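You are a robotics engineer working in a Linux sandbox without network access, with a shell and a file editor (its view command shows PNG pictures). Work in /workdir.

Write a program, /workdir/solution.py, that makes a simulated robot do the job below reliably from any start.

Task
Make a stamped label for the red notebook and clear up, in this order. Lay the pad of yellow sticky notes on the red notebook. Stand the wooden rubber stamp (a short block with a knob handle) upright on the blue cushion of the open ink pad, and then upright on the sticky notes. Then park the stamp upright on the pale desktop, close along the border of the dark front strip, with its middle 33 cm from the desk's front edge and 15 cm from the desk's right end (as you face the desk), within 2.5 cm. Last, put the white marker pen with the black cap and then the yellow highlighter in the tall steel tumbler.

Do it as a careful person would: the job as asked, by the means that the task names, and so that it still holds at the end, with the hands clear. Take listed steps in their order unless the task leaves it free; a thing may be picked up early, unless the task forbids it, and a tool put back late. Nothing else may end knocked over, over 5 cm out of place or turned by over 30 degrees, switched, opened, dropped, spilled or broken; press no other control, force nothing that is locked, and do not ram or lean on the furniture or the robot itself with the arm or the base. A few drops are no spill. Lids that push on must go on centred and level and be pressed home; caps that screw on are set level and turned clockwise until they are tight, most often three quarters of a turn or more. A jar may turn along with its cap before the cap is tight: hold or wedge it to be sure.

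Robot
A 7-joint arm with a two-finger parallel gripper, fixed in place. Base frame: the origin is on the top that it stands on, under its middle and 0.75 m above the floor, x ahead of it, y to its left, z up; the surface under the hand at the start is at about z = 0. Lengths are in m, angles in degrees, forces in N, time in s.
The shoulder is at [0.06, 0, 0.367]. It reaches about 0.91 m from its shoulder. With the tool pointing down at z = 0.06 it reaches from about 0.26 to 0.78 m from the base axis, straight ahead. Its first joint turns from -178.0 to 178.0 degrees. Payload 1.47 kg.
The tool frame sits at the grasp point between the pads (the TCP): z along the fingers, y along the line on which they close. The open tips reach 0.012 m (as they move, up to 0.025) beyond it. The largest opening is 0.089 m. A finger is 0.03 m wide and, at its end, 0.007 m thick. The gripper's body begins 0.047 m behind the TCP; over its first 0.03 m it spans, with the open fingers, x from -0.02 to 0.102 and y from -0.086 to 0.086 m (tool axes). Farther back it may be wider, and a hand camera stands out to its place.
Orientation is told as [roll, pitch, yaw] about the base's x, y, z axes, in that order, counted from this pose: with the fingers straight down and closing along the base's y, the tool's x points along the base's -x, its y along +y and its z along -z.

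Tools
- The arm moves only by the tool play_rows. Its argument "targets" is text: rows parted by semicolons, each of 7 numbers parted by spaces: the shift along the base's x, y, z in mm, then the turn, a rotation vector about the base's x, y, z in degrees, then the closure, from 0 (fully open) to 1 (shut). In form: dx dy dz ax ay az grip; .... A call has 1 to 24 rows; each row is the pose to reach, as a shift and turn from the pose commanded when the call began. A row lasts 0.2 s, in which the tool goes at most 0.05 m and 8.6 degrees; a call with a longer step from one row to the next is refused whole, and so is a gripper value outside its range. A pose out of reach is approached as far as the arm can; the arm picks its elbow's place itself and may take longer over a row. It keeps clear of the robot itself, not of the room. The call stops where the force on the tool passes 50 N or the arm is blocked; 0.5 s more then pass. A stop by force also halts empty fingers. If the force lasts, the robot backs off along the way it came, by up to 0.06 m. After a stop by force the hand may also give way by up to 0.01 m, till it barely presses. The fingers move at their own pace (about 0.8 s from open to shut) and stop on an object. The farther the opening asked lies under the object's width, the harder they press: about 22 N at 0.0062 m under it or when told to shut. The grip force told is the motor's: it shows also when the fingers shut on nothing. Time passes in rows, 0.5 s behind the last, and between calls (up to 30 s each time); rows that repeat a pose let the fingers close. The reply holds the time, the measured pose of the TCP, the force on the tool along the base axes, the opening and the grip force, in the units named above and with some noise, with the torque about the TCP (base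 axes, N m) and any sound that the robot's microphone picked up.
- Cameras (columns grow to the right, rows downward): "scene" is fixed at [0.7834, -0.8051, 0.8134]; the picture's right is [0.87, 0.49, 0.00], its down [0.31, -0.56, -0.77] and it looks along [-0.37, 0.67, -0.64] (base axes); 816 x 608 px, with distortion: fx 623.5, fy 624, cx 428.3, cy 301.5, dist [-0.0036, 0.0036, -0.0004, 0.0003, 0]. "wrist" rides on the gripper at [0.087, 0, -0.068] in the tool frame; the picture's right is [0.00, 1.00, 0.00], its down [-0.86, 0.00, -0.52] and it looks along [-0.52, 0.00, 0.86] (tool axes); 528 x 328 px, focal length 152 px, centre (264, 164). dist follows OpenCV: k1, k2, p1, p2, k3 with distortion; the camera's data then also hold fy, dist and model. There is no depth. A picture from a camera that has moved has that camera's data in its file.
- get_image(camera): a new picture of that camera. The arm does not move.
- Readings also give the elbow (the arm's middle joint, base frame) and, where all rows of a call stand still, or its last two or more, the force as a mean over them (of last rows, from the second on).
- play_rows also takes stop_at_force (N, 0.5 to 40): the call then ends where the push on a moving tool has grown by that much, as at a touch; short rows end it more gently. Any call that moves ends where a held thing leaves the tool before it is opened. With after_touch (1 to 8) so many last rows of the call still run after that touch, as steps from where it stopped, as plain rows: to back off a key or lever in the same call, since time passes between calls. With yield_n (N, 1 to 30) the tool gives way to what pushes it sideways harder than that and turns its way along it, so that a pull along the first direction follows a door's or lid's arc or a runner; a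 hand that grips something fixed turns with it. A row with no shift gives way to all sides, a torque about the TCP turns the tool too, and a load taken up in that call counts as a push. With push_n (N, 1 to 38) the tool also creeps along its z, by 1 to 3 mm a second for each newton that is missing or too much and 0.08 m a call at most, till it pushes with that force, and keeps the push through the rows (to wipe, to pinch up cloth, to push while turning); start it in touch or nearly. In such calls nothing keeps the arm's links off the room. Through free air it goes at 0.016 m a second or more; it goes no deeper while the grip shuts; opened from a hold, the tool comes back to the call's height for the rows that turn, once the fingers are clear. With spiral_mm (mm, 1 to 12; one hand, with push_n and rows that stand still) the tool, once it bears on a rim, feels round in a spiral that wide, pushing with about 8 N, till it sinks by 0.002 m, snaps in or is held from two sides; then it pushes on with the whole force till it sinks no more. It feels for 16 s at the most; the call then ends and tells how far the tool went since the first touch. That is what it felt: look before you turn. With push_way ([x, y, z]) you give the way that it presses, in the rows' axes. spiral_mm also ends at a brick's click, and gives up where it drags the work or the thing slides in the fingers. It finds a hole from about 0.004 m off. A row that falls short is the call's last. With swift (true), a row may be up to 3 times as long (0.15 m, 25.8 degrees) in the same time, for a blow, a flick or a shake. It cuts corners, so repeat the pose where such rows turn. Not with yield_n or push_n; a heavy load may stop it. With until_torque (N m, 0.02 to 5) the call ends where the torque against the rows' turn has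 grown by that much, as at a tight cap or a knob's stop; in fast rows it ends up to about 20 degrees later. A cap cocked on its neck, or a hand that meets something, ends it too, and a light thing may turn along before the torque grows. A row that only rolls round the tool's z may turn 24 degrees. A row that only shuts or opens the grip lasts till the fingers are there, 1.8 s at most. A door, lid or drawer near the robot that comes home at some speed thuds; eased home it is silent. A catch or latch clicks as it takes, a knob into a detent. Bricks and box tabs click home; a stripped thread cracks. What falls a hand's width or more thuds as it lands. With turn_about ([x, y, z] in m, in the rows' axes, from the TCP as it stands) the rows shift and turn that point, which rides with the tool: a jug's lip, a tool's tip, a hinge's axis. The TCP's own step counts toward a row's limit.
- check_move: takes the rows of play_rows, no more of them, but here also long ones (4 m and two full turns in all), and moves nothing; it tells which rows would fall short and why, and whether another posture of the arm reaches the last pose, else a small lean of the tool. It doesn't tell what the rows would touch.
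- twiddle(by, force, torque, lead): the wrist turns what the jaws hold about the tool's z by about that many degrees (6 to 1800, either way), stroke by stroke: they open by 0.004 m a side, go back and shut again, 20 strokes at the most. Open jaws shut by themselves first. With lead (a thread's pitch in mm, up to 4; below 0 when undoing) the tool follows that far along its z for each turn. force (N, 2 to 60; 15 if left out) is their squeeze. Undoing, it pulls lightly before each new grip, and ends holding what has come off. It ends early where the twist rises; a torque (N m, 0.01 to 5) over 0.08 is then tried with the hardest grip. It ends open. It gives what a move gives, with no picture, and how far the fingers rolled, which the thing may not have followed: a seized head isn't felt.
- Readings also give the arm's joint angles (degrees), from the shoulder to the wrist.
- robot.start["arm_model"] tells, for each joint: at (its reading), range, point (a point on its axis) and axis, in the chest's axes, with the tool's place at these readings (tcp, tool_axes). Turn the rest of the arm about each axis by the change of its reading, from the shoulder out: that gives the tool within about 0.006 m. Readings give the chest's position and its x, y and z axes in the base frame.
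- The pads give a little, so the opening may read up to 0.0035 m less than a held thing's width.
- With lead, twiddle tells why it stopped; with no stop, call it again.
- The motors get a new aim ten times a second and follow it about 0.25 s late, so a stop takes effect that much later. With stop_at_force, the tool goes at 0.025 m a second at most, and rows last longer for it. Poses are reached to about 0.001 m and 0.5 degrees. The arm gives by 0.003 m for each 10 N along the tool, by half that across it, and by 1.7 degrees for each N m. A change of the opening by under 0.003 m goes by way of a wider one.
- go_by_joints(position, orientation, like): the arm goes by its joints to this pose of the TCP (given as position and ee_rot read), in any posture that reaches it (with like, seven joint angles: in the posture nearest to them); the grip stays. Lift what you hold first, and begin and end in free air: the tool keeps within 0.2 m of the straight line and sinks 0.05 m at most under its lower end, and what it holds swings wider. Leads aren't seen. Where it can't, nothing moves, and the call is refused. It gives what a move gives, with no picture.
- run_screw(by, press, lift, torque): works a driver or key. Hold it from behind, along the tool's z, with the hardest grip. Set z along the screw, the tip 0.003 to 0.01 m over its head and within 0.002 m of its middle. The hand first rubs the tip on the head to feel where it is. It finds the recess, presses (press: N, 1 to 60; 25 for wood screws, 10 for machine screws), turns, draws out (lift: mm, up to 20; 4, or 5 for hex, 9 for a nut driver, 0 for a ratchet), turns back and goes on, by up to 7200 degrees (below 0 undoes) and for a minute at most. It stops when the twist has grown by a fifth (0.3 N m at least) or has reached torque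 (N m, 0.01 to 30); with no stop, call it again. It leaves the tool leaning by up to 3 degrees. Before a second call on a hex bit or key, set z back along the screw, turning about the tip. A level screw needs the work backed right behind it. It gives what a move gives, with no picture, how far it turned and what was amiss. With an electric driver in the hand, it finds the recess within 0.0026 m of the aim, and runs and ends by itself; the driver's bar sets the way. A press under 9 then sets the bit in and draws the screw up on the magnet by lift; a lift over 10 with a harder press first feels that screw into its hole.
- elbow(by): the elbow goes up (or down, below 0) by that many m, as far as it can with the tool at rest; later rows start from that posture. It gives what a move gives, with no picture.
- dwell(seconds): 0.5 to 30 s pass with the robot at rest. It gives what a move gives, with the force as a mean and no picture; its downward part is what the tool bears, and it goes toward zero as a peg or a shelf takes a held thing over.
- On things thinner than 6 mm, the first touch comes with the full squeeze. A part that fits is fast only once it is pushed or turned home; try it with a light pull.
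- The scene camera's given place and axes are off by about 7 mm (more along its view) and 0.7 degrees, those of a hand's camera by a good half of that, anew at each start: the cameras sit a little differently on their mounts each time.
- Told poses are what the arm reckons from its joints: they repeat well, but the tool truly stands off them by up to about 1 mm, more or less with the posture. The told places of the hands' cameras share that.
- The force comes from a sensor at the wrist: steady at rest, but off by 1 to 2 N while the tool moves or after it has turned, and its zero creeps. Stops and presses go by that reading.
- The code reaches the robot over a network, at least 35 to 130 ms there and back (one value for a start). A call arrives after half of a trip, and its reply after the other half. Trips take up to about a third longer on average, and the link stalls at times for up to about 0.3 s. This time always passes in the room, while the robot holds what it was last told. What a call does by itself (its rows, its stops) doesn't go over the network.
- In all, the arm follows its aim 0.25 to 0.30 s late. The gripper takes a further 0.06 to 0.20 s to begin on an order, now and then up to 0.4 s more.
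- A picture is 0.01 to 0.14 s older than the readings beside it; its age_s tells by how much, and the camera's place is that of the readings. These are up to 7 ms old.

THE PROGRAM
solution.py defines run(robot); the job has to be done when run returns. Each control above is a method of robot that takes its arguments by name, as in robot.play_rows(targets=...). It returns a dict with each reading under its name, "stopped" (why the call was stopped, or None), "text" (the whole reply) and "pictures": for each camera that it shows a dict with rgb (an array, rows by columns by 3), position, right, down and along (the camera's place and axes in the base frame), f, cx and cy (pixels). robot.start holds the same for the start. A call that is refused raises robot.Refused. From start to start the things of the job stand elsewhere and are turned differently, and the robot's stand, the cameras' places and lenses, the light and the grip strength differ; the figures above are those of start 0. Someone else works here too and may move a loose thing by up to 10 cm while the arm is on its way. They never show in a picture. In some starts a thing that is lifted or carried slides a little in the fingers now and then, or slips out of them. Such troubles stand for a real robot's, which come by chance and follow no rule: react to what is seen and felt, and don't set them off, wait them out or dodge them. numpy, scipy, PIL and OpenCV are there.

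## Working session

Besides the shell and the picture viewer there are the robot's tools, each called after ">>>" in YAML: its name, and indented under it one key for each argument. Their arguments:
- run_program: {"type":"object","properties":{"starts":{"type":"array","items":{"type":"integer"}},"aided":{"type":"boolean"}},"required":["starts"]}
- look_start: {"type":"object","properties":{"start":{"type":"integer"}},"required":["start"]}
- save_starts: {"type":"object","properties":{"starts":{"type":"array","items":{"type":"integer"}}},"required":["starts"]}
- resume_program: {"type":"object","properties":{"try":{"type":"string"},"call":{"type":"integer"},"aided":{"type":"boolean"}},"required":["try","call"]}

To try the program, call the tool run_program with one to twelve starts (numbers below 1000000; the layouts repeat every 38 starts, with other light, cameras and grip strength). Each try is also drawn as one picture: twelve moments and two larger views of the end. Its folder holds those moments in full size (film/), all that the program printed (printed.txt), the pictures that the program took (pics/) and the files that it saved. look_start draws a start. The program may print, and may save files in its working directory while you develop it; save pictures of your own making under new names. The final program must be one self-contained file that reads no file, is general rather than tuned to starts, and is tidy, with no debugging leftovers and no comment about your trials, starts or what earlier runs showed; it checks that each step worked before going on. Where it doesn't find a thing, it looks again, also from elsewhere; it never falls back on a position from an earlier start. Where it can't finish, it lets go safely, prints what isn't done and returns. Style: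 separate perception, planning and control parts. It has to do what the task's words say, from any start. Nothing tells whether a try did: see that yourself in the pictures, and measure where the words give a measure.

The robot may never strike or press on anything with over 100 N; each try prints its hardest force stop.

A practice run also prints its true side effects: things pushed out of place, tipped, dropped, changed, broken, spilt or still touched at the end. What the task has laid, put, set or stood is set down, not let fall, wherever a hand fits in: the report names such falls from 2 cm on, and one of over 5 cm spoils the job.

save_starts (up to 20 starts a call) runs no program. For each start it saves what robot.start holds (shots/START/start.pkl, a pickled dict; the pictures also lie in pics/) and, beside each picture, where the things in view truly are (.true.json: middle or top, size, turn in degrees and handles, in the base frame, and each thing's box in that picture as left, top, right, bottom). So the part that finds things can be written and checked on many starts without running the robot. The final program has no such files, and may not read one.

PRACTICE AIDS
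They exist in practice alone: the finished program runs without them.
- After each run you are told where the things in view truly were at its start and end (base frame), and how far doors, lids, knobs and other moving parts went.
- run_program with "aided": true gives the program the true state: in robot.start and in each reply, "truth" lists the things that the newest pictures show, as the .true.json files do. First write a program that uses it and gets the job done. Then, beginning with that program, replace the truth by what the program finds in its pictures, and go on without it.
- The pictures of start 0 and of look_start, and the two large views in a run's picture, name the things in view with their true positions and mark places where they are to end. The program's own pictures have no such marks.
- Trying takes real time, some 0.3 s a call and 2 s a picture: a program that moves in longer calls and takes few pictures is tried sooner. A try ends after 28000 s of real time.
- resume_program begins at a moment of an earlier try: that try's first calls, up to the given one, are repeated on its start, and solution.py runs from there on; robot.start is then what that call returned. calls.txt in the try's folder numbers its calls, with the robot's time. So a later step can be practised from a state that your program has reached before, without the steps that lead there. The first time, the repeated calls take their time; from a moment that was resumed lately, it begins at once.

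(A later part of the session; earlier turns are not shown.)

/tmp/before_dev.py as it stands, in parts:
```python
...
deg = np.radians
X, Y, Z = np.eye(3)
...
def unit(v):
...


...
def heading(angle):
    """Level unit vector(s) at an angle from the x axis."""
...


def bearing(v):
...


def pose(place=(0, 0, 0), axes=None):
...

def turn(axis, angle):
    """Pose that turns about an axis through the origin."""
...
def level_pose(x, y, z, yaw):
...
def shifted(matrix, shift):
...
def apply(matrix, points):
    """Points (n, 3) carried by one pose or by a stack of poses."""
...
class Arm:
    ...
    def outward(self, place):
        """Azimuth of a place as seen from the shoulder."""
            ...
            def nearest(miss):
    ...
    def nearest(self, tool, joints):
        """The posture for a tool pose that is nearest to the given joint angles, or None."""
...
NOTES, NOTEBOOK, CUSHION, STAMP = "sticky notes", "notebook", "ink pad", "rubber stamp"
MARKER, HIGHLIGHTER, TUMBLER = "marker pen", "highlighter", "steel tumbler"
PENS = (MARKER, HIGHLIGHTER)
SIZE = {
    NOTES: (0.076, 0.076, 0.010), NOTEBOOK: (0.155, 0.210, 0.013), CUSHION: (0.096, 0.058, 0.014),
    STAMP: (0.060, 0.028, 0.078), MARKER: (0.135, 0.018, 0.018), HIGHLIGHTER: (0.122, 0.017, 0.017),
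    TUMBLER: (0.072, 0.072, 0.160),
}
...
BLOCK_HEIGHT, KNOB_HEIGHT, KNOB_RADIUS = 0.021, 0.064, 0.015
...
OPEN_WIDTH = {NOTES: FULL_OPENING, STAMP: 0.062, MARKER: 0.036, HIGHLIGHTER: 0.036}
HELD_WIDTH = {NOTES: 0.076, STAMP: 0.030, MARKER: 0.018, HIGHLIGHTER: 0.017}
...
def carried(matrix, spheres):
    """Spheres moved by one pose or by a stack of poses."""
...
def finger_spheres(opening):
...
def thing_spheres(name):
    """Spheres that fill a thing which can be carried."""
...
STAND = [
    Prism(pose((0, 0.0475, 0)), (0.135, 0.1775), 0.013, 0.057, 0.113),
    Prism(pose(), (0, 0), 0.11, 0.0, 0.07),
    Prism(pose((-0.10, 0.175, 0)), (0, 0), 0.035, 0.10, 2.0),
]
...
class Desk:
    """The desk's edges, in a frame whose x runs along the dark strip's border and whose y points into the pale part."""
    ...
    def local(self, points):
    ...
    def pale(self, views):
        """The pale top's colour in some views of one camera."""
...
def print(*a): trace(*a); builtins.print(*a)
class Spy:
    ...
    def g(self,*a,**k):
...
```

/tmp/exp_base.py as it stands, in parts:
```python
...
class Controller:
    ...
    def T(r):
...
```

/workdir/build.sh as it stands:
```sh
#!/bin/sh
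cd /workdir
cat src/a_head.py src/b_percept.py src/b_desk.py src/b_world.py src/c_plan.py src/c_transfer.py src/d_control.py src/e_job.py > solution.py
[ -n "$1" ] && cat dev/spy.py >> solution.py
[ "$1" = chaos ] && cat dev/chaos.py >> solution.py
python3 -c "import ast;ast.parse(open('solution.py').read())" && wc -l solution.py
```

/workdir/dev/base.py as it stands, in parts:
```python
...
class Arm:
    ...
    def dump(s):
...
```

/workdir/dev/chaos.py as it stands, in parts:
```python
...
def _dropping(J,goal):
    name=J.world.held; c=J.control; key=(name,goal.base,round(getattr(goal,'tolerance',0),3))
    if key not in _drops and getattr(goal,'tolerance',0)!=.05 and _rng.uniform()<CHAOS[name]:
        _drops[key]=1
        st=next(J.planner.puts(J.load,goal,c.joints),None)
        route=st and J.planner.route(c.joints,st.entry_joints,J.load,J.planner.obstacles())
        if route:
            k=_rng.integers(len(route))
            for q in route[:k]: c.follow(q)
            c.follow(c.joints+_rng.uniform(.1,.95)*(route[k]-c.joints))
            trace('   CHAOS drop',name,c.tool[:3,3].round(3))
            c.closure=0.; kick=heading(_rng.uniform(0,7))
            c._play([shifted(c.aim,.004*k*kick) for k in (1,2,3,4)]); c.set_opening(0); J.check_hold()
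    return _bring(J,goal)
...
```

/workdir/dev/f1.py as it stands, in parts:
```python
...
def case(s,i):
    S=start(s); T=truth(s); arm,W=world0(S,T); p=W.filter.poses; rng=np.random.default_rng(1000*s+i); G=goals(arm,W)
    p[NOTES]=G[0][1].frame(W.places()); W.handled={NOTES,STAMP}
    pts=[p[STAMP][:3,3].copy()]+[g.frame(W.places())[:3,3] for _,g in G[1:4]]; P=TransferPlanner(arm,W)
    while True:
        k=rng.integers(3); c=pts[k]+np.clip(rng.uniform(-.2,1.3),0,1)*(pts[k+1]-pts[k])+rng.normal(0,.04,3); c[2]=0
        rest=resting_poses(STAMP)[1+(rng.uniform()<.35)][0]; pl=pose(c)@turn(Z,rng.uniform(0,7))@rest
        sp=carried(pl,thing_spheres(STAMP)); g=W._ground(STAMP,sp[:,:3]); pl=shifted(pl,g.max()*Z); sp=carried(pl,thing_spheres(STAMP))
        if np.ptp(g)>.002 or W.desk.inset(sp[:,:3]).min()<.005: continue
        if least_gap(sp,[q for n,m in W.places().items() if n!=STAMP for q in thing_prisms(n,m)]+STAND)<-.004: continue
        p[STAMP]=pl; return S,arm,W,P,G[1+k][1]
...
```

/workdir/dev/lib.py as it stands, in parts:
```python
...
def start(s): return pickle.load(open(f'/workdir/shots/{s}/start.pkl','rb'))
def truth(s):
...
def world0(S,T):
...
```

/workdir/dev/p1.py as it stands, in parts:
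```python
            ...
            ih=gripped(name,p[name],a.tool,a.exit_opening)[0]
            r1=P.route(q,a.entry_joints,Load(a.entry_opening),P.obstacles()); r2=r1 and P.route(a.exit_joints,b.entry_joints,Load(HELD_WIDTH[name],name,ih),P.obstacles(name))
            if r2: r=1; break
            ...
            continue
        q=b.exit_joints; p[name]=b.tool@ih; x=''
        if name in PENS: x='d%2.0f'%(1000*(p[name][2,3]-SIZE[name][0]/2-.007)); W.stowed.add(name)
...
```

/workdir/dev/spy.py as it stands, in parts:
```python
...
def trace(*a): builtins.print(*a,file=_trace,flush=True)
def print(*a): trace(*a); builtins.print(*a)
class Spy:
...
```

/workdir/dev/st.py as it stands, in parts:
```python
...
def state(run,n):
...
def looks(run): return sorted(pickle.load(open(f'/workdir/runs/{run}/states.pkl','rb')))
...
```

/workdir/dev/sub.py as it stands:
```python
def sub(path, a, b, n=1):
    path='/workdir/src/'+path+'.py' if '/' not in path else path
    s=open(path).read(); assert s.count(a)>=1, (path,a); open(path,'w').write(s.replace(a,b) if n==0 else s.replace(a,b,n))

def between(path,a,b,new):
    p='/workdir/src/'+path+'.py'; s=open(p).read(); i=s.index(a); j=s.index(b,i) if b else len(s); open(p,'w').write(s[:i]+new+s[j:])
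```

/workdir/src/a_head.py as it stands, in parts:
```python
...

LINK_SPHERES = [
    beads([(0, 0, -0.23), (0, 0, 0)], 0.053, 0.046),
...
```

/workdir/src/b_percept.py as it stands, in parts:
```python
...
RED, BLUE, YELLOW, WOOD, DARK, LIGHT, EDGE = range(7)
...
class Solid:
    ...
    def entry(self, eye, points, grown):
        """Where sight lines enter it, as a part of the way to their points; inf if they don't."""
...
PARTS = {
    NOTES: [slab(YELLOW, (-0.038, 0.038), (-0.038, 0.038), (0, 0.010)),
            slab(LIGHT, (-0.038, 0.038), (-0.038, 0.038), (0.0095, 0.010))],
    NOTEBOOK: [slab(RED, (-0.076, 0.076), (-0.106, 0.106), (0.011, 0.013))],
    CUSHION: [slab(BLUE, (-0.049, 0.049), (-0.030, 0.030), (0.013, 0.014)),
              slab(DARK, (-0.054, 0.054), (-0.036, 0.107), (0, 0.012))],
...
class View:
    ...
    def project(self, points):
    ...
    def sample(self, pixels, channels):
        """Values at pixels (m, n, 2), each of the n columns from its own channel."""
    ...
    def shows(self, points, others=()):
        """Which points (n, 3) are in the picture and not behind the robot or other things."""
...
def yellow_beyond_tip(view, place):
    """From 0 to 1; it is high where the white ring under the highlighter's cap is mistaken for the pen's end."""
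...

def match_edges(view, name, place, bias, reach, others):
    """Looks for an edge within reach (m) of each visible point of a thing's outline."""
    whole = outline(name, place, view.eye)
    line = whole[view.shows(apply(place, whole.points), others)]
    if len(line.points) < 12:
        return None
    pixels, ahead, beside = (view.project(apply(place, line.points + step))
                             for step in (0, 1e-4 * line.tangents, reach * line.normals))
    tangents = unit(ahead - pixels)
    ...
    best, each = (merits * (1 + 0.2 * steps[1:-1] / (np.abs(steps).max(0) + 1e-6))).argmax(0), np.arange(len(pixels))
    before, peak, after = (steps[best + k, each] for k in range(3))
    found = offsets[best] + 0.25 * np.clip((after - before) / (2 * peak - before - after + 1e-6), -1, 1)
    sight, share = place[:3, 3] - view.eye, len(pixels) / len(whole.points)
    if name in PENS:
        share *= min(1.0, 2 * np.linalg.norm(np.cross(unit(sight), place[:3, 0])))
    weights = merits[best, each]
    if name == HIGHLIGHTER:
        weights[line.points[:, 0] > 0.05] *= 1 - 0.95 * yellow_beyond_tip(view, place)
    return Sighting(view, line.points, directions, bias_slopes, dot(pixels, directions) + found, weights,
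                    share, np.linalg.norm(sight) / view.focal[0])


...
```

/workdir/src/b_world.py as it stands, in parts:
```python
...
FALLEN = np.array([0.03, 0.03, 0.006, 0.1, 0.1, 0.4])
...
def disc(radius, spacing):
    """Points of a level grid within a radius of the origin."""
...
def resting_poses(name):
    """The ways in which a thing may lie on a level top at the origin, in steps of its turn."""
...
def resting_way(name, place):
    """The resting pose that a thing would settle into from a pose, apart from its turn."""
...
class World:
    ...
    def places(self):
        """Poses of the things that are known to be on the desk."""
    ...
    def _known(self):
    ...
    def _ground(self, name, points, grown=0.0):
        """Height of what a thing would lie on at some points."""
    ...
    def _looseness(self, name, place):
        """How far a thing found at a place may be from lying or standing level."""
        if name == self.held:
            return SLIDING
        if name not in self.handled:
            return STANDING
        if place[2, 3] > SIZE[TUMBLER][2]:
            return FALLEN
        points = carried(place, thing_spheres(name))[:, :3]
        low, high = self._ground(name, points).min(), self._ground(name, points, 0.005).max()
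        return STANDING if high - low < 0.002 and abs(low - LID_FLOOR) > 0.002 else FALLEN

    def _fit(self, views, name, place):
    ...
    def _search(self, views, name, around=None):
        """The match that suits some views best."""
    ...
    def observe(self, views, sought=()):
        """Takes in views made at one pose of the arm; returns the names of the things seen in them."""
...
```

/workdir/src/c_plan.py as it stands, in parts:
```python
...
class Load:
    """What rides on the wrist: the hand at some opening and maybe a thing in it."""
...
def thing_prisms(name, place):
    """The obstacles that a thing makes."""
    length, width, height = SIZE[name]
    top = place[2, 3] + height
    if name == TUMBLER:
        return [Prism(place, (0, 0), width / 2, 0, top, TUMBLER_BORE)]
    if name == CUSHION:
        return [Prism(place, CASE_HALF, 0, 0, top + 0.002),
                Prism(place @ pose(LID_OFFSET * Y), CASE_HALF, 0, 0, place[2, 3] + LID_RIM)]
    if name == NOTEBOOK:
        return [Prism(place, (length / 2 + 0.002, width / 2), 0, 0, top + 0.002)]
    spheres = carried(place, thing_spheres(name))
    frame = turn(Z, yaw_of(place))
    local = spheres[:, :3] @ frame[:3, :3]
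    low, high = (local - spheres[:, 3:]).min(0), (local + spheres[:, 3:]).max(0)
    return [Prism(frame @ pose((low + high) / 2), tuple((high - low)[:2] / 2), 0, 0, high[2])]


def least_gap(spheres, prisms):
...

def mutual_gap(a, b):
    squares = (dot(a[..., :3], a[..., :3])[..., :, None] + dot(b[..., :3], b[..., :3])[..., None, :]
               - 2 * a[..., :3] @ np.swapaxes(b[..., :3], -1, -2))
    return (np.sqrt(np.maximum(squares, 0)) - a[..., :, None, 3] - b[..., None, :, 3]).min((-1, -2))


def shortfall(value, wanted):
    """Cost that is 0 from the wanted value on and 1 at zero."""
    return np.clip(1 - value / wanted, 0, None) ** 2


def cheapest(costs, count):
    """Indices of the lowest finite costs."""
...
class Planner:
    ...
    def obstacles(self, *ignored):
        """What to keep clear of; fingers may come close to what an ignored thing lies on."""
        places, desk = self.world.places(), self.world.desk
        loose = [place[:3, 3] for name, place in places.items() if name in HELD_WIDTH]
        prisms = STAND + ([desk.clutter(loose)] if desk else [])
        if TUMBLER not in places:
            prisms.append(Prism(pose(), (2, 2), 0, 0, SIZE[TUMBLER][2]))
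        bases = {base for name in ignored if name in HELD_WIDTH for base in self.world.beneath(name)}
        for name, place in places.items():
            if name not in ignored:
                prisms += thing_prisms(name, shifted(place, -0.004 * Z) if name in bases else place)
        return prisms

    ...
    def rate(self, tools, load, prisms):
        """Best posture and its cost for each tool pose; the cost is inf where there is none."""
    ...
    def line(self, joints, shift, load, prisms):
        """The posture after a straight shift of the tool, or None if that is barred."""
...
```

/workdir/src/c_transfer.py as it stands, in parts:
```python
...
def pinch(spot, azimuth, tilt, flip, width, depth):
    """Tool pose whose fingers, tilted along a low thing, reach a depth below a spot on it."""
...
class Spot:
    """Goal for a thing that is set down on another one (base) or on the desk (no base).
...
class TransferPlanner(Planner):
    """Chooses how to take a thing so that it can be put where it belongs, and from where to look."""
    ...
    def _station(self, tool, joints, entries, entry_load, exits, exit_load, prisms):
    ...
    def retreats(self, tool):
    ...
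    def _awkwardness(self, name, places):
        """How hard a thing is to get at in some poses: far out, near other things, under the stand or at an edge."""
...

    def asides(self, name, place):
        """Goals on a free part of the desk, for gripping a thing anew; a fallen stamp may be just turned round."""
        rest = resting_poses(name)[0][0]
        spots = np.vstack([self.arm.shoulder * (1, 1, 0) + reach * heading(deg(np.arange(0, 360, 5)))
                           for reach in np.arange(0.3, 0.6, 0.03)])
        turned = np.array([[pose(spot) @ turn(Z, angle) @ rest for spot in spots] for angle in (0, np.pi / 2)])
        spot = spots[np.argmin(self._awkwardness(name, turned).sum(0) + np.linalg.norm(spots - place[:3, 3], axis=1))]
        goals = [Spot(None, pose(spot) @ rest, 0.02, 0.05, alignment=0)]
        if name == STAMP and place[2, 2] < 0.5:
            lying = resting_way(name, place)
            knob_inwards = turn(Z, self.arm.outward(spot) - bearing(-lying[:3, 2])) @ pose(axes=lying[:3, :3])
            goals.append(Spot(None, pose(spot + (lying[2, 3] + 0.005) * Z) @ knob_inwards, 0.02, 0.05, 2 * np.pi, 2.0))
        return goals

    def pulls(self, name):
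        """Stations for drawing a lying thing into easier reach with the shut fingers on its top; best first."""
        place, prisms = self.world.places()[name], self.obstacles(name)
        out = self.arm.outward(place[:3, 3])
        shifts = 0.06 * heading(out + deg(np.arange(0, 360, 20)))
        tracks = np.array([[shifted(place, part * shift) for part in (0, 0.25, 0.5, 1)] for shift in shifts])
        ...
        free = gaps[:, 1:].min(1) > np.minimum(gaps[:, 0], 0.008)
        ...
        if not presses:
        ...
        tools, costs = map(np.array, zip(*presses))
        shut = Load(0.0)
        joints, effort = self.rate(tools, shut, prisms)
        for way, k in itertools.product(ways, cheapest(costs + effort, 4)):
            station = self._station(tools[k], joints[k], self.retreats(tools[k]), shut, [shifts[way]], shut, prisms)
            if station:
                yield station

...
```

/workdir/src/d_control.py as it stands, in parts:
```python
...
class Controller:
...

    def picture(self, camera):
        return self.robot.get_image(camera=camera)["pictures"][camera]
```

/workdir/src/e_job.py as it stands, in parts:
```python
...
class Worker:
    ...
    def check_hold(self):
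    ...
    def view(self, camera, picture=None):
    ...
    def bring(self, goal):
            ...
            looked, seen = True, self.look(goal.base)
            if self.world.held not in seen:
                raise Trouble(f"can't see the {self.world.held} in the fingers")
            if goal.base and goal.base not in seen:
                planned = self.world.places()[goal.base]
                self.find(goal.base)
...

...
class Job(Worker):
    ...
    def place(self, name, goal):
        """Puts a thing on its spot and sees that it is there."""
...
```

View /tmp/ex.jpg

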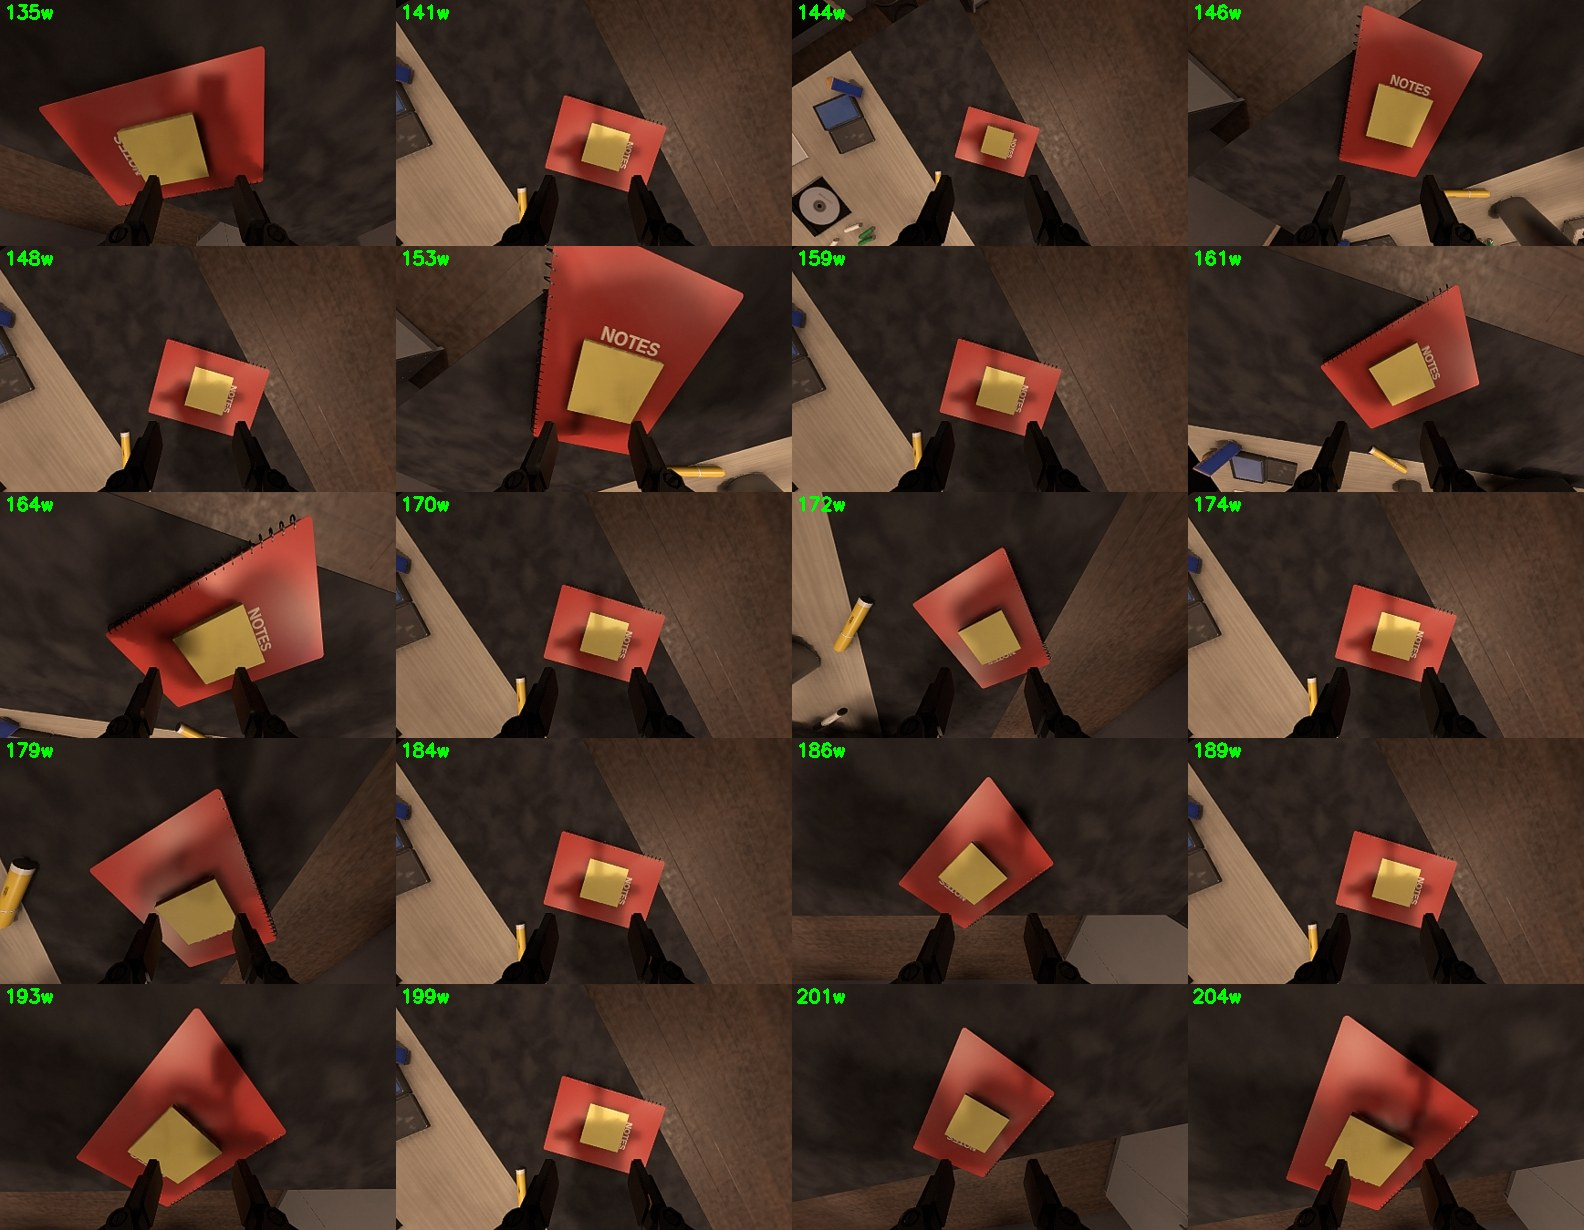

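```bash
cd /workdir/dev && cat ds.py | head -40; cat > g1.py <<'E'
"""Ghost stamps round the notes: g1.py TAG prefixes"""
from st import *
import glob
from multiprocessing import Pool
def one(run):
    out=[]
    try: ns=looks(run)
    except Exception: return out
    for n in ns:
        try: W,vs,sought,T=state(run,n)
        except Exception: continue
        if W.held or len(vs)!=1 or vs[0].source!='wrist' or NOTES not in sought or NOTES not in W.places() or W.places()[NOTES][2,3]<.008: continue
        W.handled=set(W.handled)|{STAMP}; pl=W.places()[NOTES]
        if np.linalg.norm((W.places()[STAMP]-pl)[:2,3])<.2: continue
        m=W._search(vs,STAMP,shifted(pl,.01*Z)); v=vs[0]
        px=v.project(apply(pl,disc(.025,.005)+.01*Z))[None].astype(np.float32)
        logs=np.log(cv2.remap(v.rgb/W.pale['wrist'],px,None,cv2.INTER_LINEAR)[0]+.06); r,y=logs[:,0]-logs[:,1],logs[:,1]-logs[:,2]
        out.append((run,n,m.quality,m.merit,float(v.sample(px,WOOD).mean()),np.percentile(r-.45*y,(10,90)).round(2),np.median(y),np.median(r)))
    return out
if __name__=='__main__':
    runs=sorted(os.path.basename(d) for p in sys.argv[1:] for d in glob.glob('/workdir/runs/'+p+'*'))
    with Pool(2) as pool: R=sum(pool.map(one,runs,1),[])
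    print(len(R),'quality pct',np.percentile([r[2] for r in R],(50,80,90,100)),'wood on notes',np.percentile([r[4] for r in R],(50,80,90,100)))
    for r in sorted(R,key=lambda r:-r[2])[:12]: print(r[0],r[1],'q%.2f m%.2f wood %.2f'%r[2:5],r[5],'y%.2f r%.2f'%r[6:])
E
export OMP_NUM_THREADS=1 OPENBLAS_NUM_THREADS=1; time timeout 570 python3 g1.py 025 026 028 030
```

```text
from lib import *
import glob
def shots(run):
    """list of dict(camera, pic, joints, opening, tool, truth(dict), index)"""
    L=pickle.load(open(f'/workdir/runs/{run}/log.pkl','rb')); out=[]; T={}; last=None
    for i,(n,kw,r) in enumerate(L):
        if 'position' in r: last=r
        now={}
        for t in r.get('truth') or []:
            k=t['name']+(' body' if t['name']=='ink pad' and 'centre' in t else ''); now[k]=t
        T={**T,**now}
        for cam,p in (r.get('pictures') or {}).items():
            R=Rotation.from_euler('xyz',last['ee_rot'],degrees=True).as_matrix()@np.diag([-1.,1,-1])
            out.append(dict(camera=cam,pic=p,joints=deg(last['joint angles']),opening=last['finger_gap'],grip=last['grasp_force'],tool=pose(last['position'],R),truth=T,now=now,index=i))
    return L[0][2],out
RUNS=sorted(os.path.basename(os.path.dirname(p)) for p in glob.glob('/workdir/runs/01[01]*/log.pkl')+glob.glob('/workdir/runs/009*/log.pkl'))
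def proj(c,P):
    d=np.asarray(P,float)-c['position']; x=d@c['right']; y=d@c['down']; z=d@c['along']
    return np.stack([c['f']*x/z+c['cx'],c.get('fy',c['f'])*y/z+c['cy']],-1)
def sheet(path,ims,cols):
    h=max(i.shape[0] for i in ims); w=max(i.shape[1] for i in ims); rows=-(-len(ims)//cols); M=np.zeros((rows*h,cols*w,3),np.uint8)
    for k,m in enumerate(ims): M[k//cols*h:k//cols*h+m.shape[0],k%cols*w:k%cols*w+m.shape[1]]=m
    cv2.imwrite(path,M[...,::-1],[cv2.IMWRITE_JPEG_QUALITY,90])
def gam(m): return (255*(m/255.)**.7).astype(np.uint8)
def crop(p,centre,radius,size=160):
    c=proj(p,centre); d=(np.asarray(centre)-p['position'])@p['along']; r=radius*p['f']/d
    if d<=0: return np.zeros((size,size,3),np.uint8)
    k=size/2/r; A=np.array([[k,0,size/2-k*c[0]],[0,k,size/2-k*c[1]]])
    return gam(cv2.warpAffine(p['rgb'],A,(size,size),flags=cv2.INTER_CUBIC))
025_start106 rubber #107 play t203.0 p[696, 103, 67] F[-0.2, 0.3, -0.5] g30.0/23 q[-24, 82 <- #104 look ws 1.5s seen hiinmanosttu | ink pa e[1, 4, 1] y170/170 t1/None | rubber UNSEEN e[-9, -15, -27] y-11/
025_start112 rubber #99 play t166.2 p[483, 536, 86] F[-0.1, 0.2, -0.3] g28.8/28 q[50, 55,  <- #96 look ws 1.5s seen hiinmanorusttu | ink pa e[4, -32, 0] y97/98 t0/None | rubber e[-3, -7, -18] y97/97 t0/4
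025_start112 rubber #122 play t199.6 p[483, 542, 86] F[0.2, -0.2, -0.6] g28.8/28 q[53, 59, <- #119 look ws 1.4s seen hiinmanorusttu | ink pa e[4, -30, 0] y97/98 t0/None | rubber e[-3, -9, -16] y97/98 t0/3
Counter({('rubber', True): 233, ('sticky', True): 80, ('rubber', False): 3})
75 quality pct [0.412 0.475 0.517 0.676] wood on notes [0.    0.    0.    0.001]
028_start137 32 q0.68 m0.10 wood 0.00 [-0.21 -0.19] y0.39 r-0.03
028_start136 149 q0.65 m0.07 wood 0.00 [-0.23 -0.2 ] y0.39 r-0.04
026_start116 29 q0.63 m0.23 wood 0.00 [-0.2  -0.17] y0.42 r0.01
025_start112 40 q0.61 m0.18 wood 0.00 [-0.22 -0.18] y0.50 r0.02
025_start110 31 q0.57 m0.09 wood 0.00 [-0.36 -0.34] y0.32 r-0.21
026_start124 31 q0.57 m0.09 wood 0.00 [-0.22 -0.21] y0.42 r-0.03
025_start106 237 q0.54 m0.06 wood 0.00 [-0.23 -0.21] y0.42 r-0.03
030_start144 172 q0.52 m0.06 wood 0.00 [-0.22 -0.2 ] y0.41 r-0.02
026_start114 153 q0.51 m0.05 wood 0.00 [-0.22 -0.21] y0.41 r-0.02
026_start121 32 q0.51 m0.08 wood 0.00 [-0.23 -0.21] y0.41 r-0.04
026_start121 145 q0.50 m0.04 wood 0.00 [-0.23 -0.2 ] y0.42 r-0.02
025_start112 37 q0.50 m0.10 wood 0.00 [-0.22 -0.19] y0.48 r0.01
real	0m38.803s
user	1m10.235s
sys	0m5.088s
```

```bash
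cd /workdir/dev && cat > g2.py <<'E'
"""Fill of the knob for true stamps and ghosts"""
from st import *
import glob
from multiprocessing import Pool
def fill(view,place,others):
    knob=np.vstack([np.zeros(3),.008*np.eye(3),-.008*np.eye(3),np.outer((-.014,-.022),Z)])+KNOB_HEIGHT*Z
    eye=(view.eye-place[:3,3])@place[:3,:3]
    pts=apply(place,knob[PARTS[STAMP][2].entry(eye,knob,.002)>1])
    pts=pts[view.shows(pts,others)] if len(pts) else pts
    return (float(view.sample(view.project(pts)[None],WOOD).mean()) if len(pts) else np.nan),len(pts)
def one(run):
    tr,gh=[],[]
    try: ns=looks(run)
    except Exception: return tr,gh
    for n in ns:
        try: W,vs,sought,T=state(run,n)
        except Exception: continue
        if not vs: continue
        oth=[(o,W.filter.place(o,vs[0].tool)) for o in W._known() if o!=STAMP]
        if STAMP in sought or W.held==STAMP:
            W.observe(vs,sought); p=W.filter.place(STAMP,vs[0].tool); e=1000*np.linalg.norm(apply(p,.039*Z[None])[0]-T[STAMP]['centre'])
            if e<6:
                for v in vs:
                    m=W._fit([v],STAMP,p)
                    if m.sightings: tr.append((run,n,v.source,W.held==STAMP,m.quality,m.worth,*fill(v,m.place,oth)))
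        elif not W.held and len(vs)==1 and vs[0].source=='wrist' and set(sought)&{NOTES,HIGHLIGHTER,MARKER} and n%2==0:
            W.handled=set(W.handled)|{STAMP}; pl=W.places().get(sought[0])
            if pl is None or np.linalg.norm((W.places()[STAMP]-pl)[:2,3])<.22: continue
            m=W._search(vs,STAMP,shifted(pl,.01*Z))
            if m.quality>.45: gh.append((run,n,sought[0],m.quality,m.merit,*fill(vs[0],m.place,oth)))
    return tr,gh
if __name__=='__main__':
    runs=sorted(os.path.basename(d) for p in sys.argv[1:] for d in glob.glob('/workdir/runs/'+p+'*'))
    with Pool(2) as pool: R=pool.map(one,runs,1)
    tr,gh=sum((r[0] for r in R),[]),sum((r[1] for r in R),[]); pickle.dump((tr,gh),open('/tmp/g2.pkl','wb'))
    for src in('wrist','scene'):
        for h in (False,True):
            a=np.array([r[4:] for r in tr if r[2]==src and r[3]==h and r[7]>=3 and r[4]>.45]).reshape(-1,4)
            if len(a): print(src,h,len(a),'fill pct',np.percentile(a[:,2],(0,1,5,20,50)),'quality',np.percentile(a[:,0],(1,5,20,50)))
    print('ghost fills',np.sort([r[5] for r in gh]).round(2).tolist())
    for r in sorted([r for r in tr if r[7]>=3 and r[4]>.45],key=lambda r:r[6])[:8]: print(r[:4],np.round(r[4:],2))
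    for r in sorted(gh,key=lambda r:-r[4])[:8]: print(r[:3],np.round(r[3:],2))
E
export OMP_NUM_THREADS=1 OPENBLAS_NUM_THREADS=1; time timeout 575 python3 g2.py 024 025 026 028 030
```

```text
025_start106 rubber #107 play t203.0 p[696, 103, 67] F[-0.2, 0.3, -0.5] g30.0/23 q[-24, 82 <- #104 look ws 1.5s seen hiinmanosttu | ink pa e[1, 4, 1] y170/170 t1/None | rubber UNSEEN e[-9, -15, -27] y-11/
025_start112 rubber #99 play t166.2 p[483, 536, 86] F[-0.1, 0.2, -0.3] g28.8/28 q[50, 55,  <- #96 look ws 1.5s seen hiinmanorusttu | ink pa e[4, -32, 0] y97/98 t0/None | rubber e[-3, -7, -18] y97/97 t0/4
025_start112 rubber #122 play t199.6 p[483, 542, 86] F[0.2, -0.2, -0.6] g28.8/28 q[53, 59, <- #119 look ws 1.4s seen hiinmanorusttu | ink pa e[4, -30, 0] y97/98 t0/None | rubber e[-3, -9, -16] y97/98 t0/3
Counter({('rubber', True): 233, ('sticky', True): 80, ('rubber', False): 3})
wrist False 681 fill pct [0.418 0.694 0.849 0.94  0.999] quality [0.637 0.711 0.806 0.873]
wrist True 300 fill pct [0.395 0.506 0.658 0.806 0.954] quality [0.586 0.647 0.752 0.85 ]
scene False 8 fill pct [0.961 0.963 0.97  0.989 0.998] quality [0.725 0.732 0.75  0.77 ]
scene True 52 fill pct [0.22  0.246 0.312 0.626 0.947] quality [0.486 0.61  0.685 0.802]
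ghost fills [0.0, 0.0, 0.0, 0.0, 0.0, 0.0, 0.0, 0.0, 0.0, 0.0, 0.0, 0.0, 0.0, 0.0, 0.0, 0.0, 0.02, 0.02, 0.02, 0.03, 0.04, 0.11, 0.12, 0.14, 0.16, 0.16, 0.17, 0.17, 0.19, 0.21, 0.25, 0.28, 0.29, 0.3, 0.31, 0.32, 0.34, 0.35, 0.39, 0.4, 0.41, 0.42, 0.45, 0.45, 0.47, 0.5, 0.5, 0.51, 0.53, 0.57, 0.57, 0.58, 0.58, 0.58, 0.58, 0.6, 0.61, 0.64, 0.66, 0.73, 0.77, 0.79, 0.8, 0.82, 0.84, 0.85, 0.86, 0.91, 0.92, nan, nan, nan, nan, nan, nan, nan, nan, nan, nan, nan, nan, nan, nan, nan, nan, nan, nan, nan, nan, nan, nan, nan, nan, nan, nan, nan, nan, nan, nan, nan, nan, nan, nan, nan, nan, nan, nan, nan, nan, nan, nan, nan, nan, nan, nan, nan, nan, nan, nan, nan, nan, nan, nan, nan, nan, nan, nan]
('024_start90', 64, 'scene', True) [0.48 0.71 0.22 3.  ]
('026_start114', 64, 'scene', True) [0.71 0.65 0.27 8.  ]
('028_start130', 171, 'scene', True) [0.98 0.4  0.29 6.  ]
('024_start96', 123, 'scene', True) [0.68 0.54 0.33 6.  ]
('024_start94', 77, 'wrist', True) [0.62 0.71 0.4  9.  ]
('026_start113', 79, 'wrist', False) [0.74 1.   0.42 9.  ]
('024_start101', 63, 'scene', True) [0.9  0.54 0.42 8.  ]
('025_start106', 68, 'wrist', True) [0.72 0.86 0.43 9.  ]
('028_start133', 160, 'highlighter') [0.73 0.29 0.79 9.  ]
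('025_start109', 114, 'marker pen') [0.83 0.25  nan 0.  ]
('024_start90', 100, 'marker pen') [0.65 0.25 0.58 1.  ]
('025_start112', 218, 'highlighter') [0.81 0.25  nan 0.  ]
('026_start114', 130, 'highlighter') [0.64 0.24 0.8  7.  ]
('025_start99', 184, 'highlighter') [0.62 0.22 0.35 9.  ]
('025_start112', 176, 'marker pen') [0.74 0.22  nan 0.  ]
('024_start101', 30, 'sticky notes') [0.62 0.22 0.   9.  ]
real	5m50.640s
user	11m10.709s
sys	0m7.909s
```

```bash
cd /workdir/dev && mv nt.py notouch.py && export OMP_NUM_THREADS=1 OPENBLAS_NUM_THREADS=1 && (timeout 280 python3 rg.py before 028_start130 028_start132 028_start133 025_start106 024_start94 026_start113 030_start144 | tail -2) ; python3 - <<'E'
from sub import sub,between
P,W,C,T,D,J='b_percept','b_world','c_plan','c_transfer','d_control','e_job'
sub(P,'''def match_edges(view,''','''def wood_in_knob(view, place, others):
    """From 0 to 1; it is low where the stamp's knob should show and something else does."""
    core = KNOB_HEIGHT * Z + np.vstack([0.008 * np.eye(3), -0.008 * np.eye(3), np.outer((0, -0.014, -0.022), Z)])
    eye, points = (view.eye - place[:3, 3]) @ place[:3, :3], apply(place, core)
    points = points[(PARTS[STAMP][2].entry(eye, core, 0.002) > 1) & view.shows(points, others)]
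    return 1.0 if len(points) < 3 else min(1.0, view.sample(view.project(points)[None], WOOD).mean() / 0.4)


def match_edges(view,''')
sub(P,'''        weights[line.points[:, 0] > 0.05] *= 1 - 0.95 * yellow_beyond_tip(view, place)
''','''        weights[line.points[:, 0] > 0.05] *= 1 - 0.95 * yellow_beyond_tip(view, place)
    if name == STAMP:
        weights *= wood_in_knob(view, place, others)
''')
sub(W,'''        if place[2, 3] > SIZE[TUMBLER][2]:
            return FALLEN
        points = carried(place, thing_spheres(name))[:, :3]
        low, high''','''        spheres = carried(place, thing_spheres(name))
        points = spheres[:, :3]
        pens = [carried(other, thing_spheres(pen)) for pen, other in self.places().items() if pen in PENS and pen != name]
        if (place[2, 3] > SIZE[TUMBLER][2] or self.desk.local(points)[:, 1].max() > Desk.FREE_DEPTH
                or any(mutual_gap(spheres, pen) < 0 for pen in pens)):
            return FALLEN
        low, high''')
s=open('../src/c_plan.py').read(); a=s.index('def mutual_gap'); b=s.index('def shortfall'); mg=s[a:b]
open('../src/c_plan.py','w').write(s[:a]+s[b:])
sub('a_head','LINK_SPHERES = [',mg+'LINK_SPHERES = [')
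sub(C,'''        loose = [place[:3, 3] for name, place in places.items() if name in HELD_WIDTH]
''','''        loose = [centre for name, place in places.items() if name in HELD_WIDTH
                 for centre in apply(place, thing_spheres(name)[:, :3])]
''')
between(T,'    def asides(self','    def pulls(self','''    def _turned_round(self, place, spots, costs):
        """The pose, on one of some spots, from which a fallen stamp is stood up most easily."""
        lying = resting_way(STAMP, place)
        level = turn(Z, -bearing(-lying[:3, 2])) @ pose((lying[2, 3] + 0.005) * Z, lying[:3, :3])
        choices = list(itertools.product(cheapest(costs, 40), deg([0, -35, 35])))
        frames = np.array([level_pose(*spots[k], self.arm.outward(spots[k]) + swing) for k, swing in choices])
        grip = pinch(apply(level, KNOB_HEIGHT * Z[None])[0], 0.0, deg(58), 0, HELD_WIDTH[STAMP], 0.004)
        efforts = [self.rate(frames @ grip @ pose(-back * Z), Load(OPEN_WIDTH[STAMP]), self.obstacles(STAMP))[1]
                   for back in (0, 0.07)]
        totals = np.minimum(sum(efforts), 50) + [costs[k] + abs(swing) for k, swing in choices]
        return frames[totals.argmin()] @ level

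    def asides(self, name, place):
        """Goals on another, free part of the desk, for gripping a thing anew; a fallen stamp may be just turned round."""
        rest = resting_poses(name)[0][0]
        spots = np.vstack([self.arm.shoulder * (1, 1, 0) + reach * heading(deg(np.arange(0, 360, 5)))
                           for reach in np.arange(0.3, 0.6, 0.03)])
        turned = np.array([[pose(spot) @ turn(Z, angle) @ rest for spot in spots] for angle in (0, np.pi / 2)])
        ways = np.linalg.norm((spots - place[:3, 3])[:, :2], axis=1)
        costs = self._awkwardness(name, turned).sum(0) + ways + 3 * shortfall(ways, 0.1)
        goals = [Spot(None, pose(spots[costs.argmin()]) @ rest, 0.02, 0.05, alignment=0)]
        if name == STAMP and place[2, 2] < 0.5:
            goals.append(Spot(None, self._turned_round(place, spots, costs), 0.02, 0.05, 2 * np.pi, 2.0))
        return goals

''')
sub(T,'''        shut = Load(0.0)
        joints, effort = self.rate(tools, shut, prisms)
        for way, k in itertools.product(ways, cheapest(costs + effort, 4)):
            station = self._station(tools[k], joints[k], self.retreats(tools[k]), shut, [shifts[way]], shut, prisms)
            if station:
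                yield station''','''        shut = Load(0.0)
        joints, effort = self.rate(tools, shut, prisms)
        for way, k in itertools.product(ways, cheapest(costs + effort, 4)):
            station = self._station(tools[k], joints[k], self.retreats(tools[k]), shut, [shifts[way]], shut, prisms)
            if station and self._drags_nothing_else(name, station):
                yield station''')
sub(T,'''    def pulls(self, name):''','''    def _drags_nothing_else(self, name, station):
        """Whether the fingertips would keep off other things even if they slid off the one that they press on."""
        track = np.linspace(station.tool, station.exit, 5)
        tips = carried(track, finger_spheres(0.0)[finger_spheres(0.0)[:, 3] < 0.005])
        tips[..., 2] -= (tips[..., 2] - tips[..., 3]).min()
        others = [prism for other, place in self.world.places().items() if other != name and other not in HELD_WIDTH
                  for prism in thing_prisms(other, place)]
        return least_gap(tips, STAND + others).min() > 0.01

    def pulls(self, name):''')
sub(D,'''    def picture(self, camera):''','''    def wait(self):
        """Lets a moment pass and takes new readings."""
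        self.readings = self.robot.dwell(seconds=0.5)

    def picture(self, camera):''')
sub(J,'''            if self.world.held not in seen:
''','''            if self.world.held not in seen:
                control.wait()
                self.check_hold()
''')
E
cd .. && ./build.sh dev && cd dev && (timeout 280 python3 rg.py after 028_start130 028_start132 028_start133 025_start106 024_start94 026_start113 030_start144 | tail -2); python3 rg.py cmp before after
```

```text
436
2431 solution.py
436
sticky notes  held=0 n=48 med 1.4 p90 3.3 >6: 0 unseen 0 | med 1.4 p90 3.3 >6: 0 unseen 0
sticky notes  held=1 n=14 med 1.8 p90 2.5 >6: 0 unseen 0 | med 1.8 p90 2.5 >6: 0 unseen 0
notebook      held=0 n=7 med 3.0 p90 3.8 >6: 0 unseen 0 | med 3.0 p90 3.8 >6: 0 unseen 0
ink pad       held=0 n=11 med 1.4 p90 4.2 >6: 0 unseen 0 | med 1.4 p90 4.2 >6: 0 unseen 0
rubber stamp  held=0 n=149 med 2.2 p90 7.0 >6: 18 unseen 7 | med 2.2 p90 7.0 >6: 18 unseen 7
rubber stamp  held=1 n=64 med 2.5 p90 20.2 >6: 11 unseen 7 | med 2.5 p90 20.2 >6: 11 unseen 7
marker pen    held=0 n=25 med 1.5 p90 2.2 >6: 0 unseen 0 | med 1.5 p90 2.2 >6: 0 unseen 0
marker pen    held=1 n=21 med 1.8 p90 3.4 >6: 1 unseen 5 | med 1.8 p90 3.4 >6: 1 unseen 5
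highlighter   held=0 n=27 med 1.5 p90 3.8 >6: 0 unseen 0 | med 1.5 p90 3.8 >6: 0 unseen 0
highlighter   held=1 n=23 med 2.7 p90 9.9 >6: 5 unseen 8 | med 2.7 p90 9.9 >6: 5 unseen 8
steel tumbler held=0 n=47 med 1.7 p90 3.6 >6: 0 unseen 1 | med 1.7 p90 3.6 >6: 0 unseen 1
026_start113 141 highli H 10 -> 10
026_start113 148 highli H 10 -> 10
028_start130 89 rubber H 8 -> 8
028_start130 144 rubber H 15 -> 15
028_start130 150 rubber H 7 -> 7
028_start130 153 rubber H 7 -> 7
```

```bash
cd /workdir/dev && python3 - <<'E'
from sub import sub,between
between('c_transfer','    def _drags_nothing_else','    def pulls(self','''    def _drags_nothing_else(self, station):
        """Whether the fingertips would miss the things that must stay put, even if they slid down to the desktop."""
        fingers = finger_spheres(0.0)
        tips = carried(np.linspace(station.tool, station.exit, 5), fingers[fingers[:, 3] < 0.005])
        tips[..., 2] -= (tips[..., 2] - tips[..., 3]).min()
        return all(least_gap(tips, thing_prisms(name, place)).min() > 0.01
                   for name, place in self.world.places().items() if name not in HELD_WIDTH)

''')
sub('c_transfer','self._drags_nothing_else(name, station)','self._drags_nothing_else(station)')
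s=open('p1.py').read().replace('a.exit_joints','arm.nearest(a.exit,a.joints)').replace('b.exit_joints','arm.nearest(b.exit,b.joints)'); open('p1.py','w').write(s)
s=open('f1.py').read()
s=s.replace('''        sp=carried(pl,thing_spheres(STAMP)); g=W._ground(STAMP,sp[:,:3]); pl=shifted(pl,g.max()*Z); sp=carried(pl,thing_spheres(STAMP))
        if np.ptp(g)>.002 or W.desk.inset''','''        sp=carried(pl,thing_spheres(STAMP)); g=W._ground(STAMP,sp[:,:3],.004); gb,gk=g[:6].max(),g[6:].max(); mid=apply(pl,.01*Z[None])[0]
        pl=shifted(pose(mid)@turn(unit(np.cross(pl[:3,2],Z)),(gk-gb)/.055)@pose(-mid)@pl,gb*Z); sp=carried(pl,thing_spheres(STAMP))
        if W.desk.inset''')
open('f1.py','w').write(s)
E
cat > pu.py <<'E'
from lib import *
for s in range(38):
    S=start(s); T=truth(s); arm,W=world0(S,T); P=TransferPlanner(arm,W)
    if np.linalg.norm((W.places()[NOTES][:3,3]-arm.shoulder)[:2])>.75:
        new=len(list(P.pulls(NOTES))); P._drags_nothing_else=lambda st:True; print(s,new,len(list(P.pulls(NOTES))),end=' | ')
E
export OMP_NUM_THREADS=1 OPENBLAS_NUM_THREADS=1; python3 pu.py; echo; time timeout 540 python3 f1.py 10
```

```text
2 13 13 | 3 5 5 | 5 0 0 | 6 20 20 | 7 20 20 | 9 12 12 | 10 20 20 | 11 20 20 | 13 10 10 | 15 18 18 | 16 20 20 | 17 20 20 | 18 20 20 | 19 19 19 | 20 19 19 | 21 20 20 | 22 20 20 | 23 18 18 | 24 4 4 | 26 20 20 | 27 20 20 | 28 12 12 | 29 20 20 | 30 20 20 | 33 20 20 | 34 13 13 | 35 20 20 | 36 12 12 | 37 20 20 | 
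[((True, 'G'), 318), ((True, 'LG'), 60), ((True, 'r'), 2)] max time 11
real	5m29.637s
user	9m28.900s
sys	0m27.779s
```

```bash
cd /workdir && sed -i 's/^CHAOS=.*/CHAOS={NOTES:.2,STAMP:.85,MARKER:.2,HIGHLIGHTER:.2}/; s/_rng.uniform(.1,.95)/min(1,_rng.uniform(.1,1.25))/' dev/chaos.py && sed -i 's/^def print(\*a): trace(\*a); builtins.print(\*a)/def print(*a):\n    trace(*a)\n    if not str(a[0]).startswith("Trouble"): builtins.print(*a)/' dev/spy.py && ./build.sh chaos
```

```text
2453 solution.py
```

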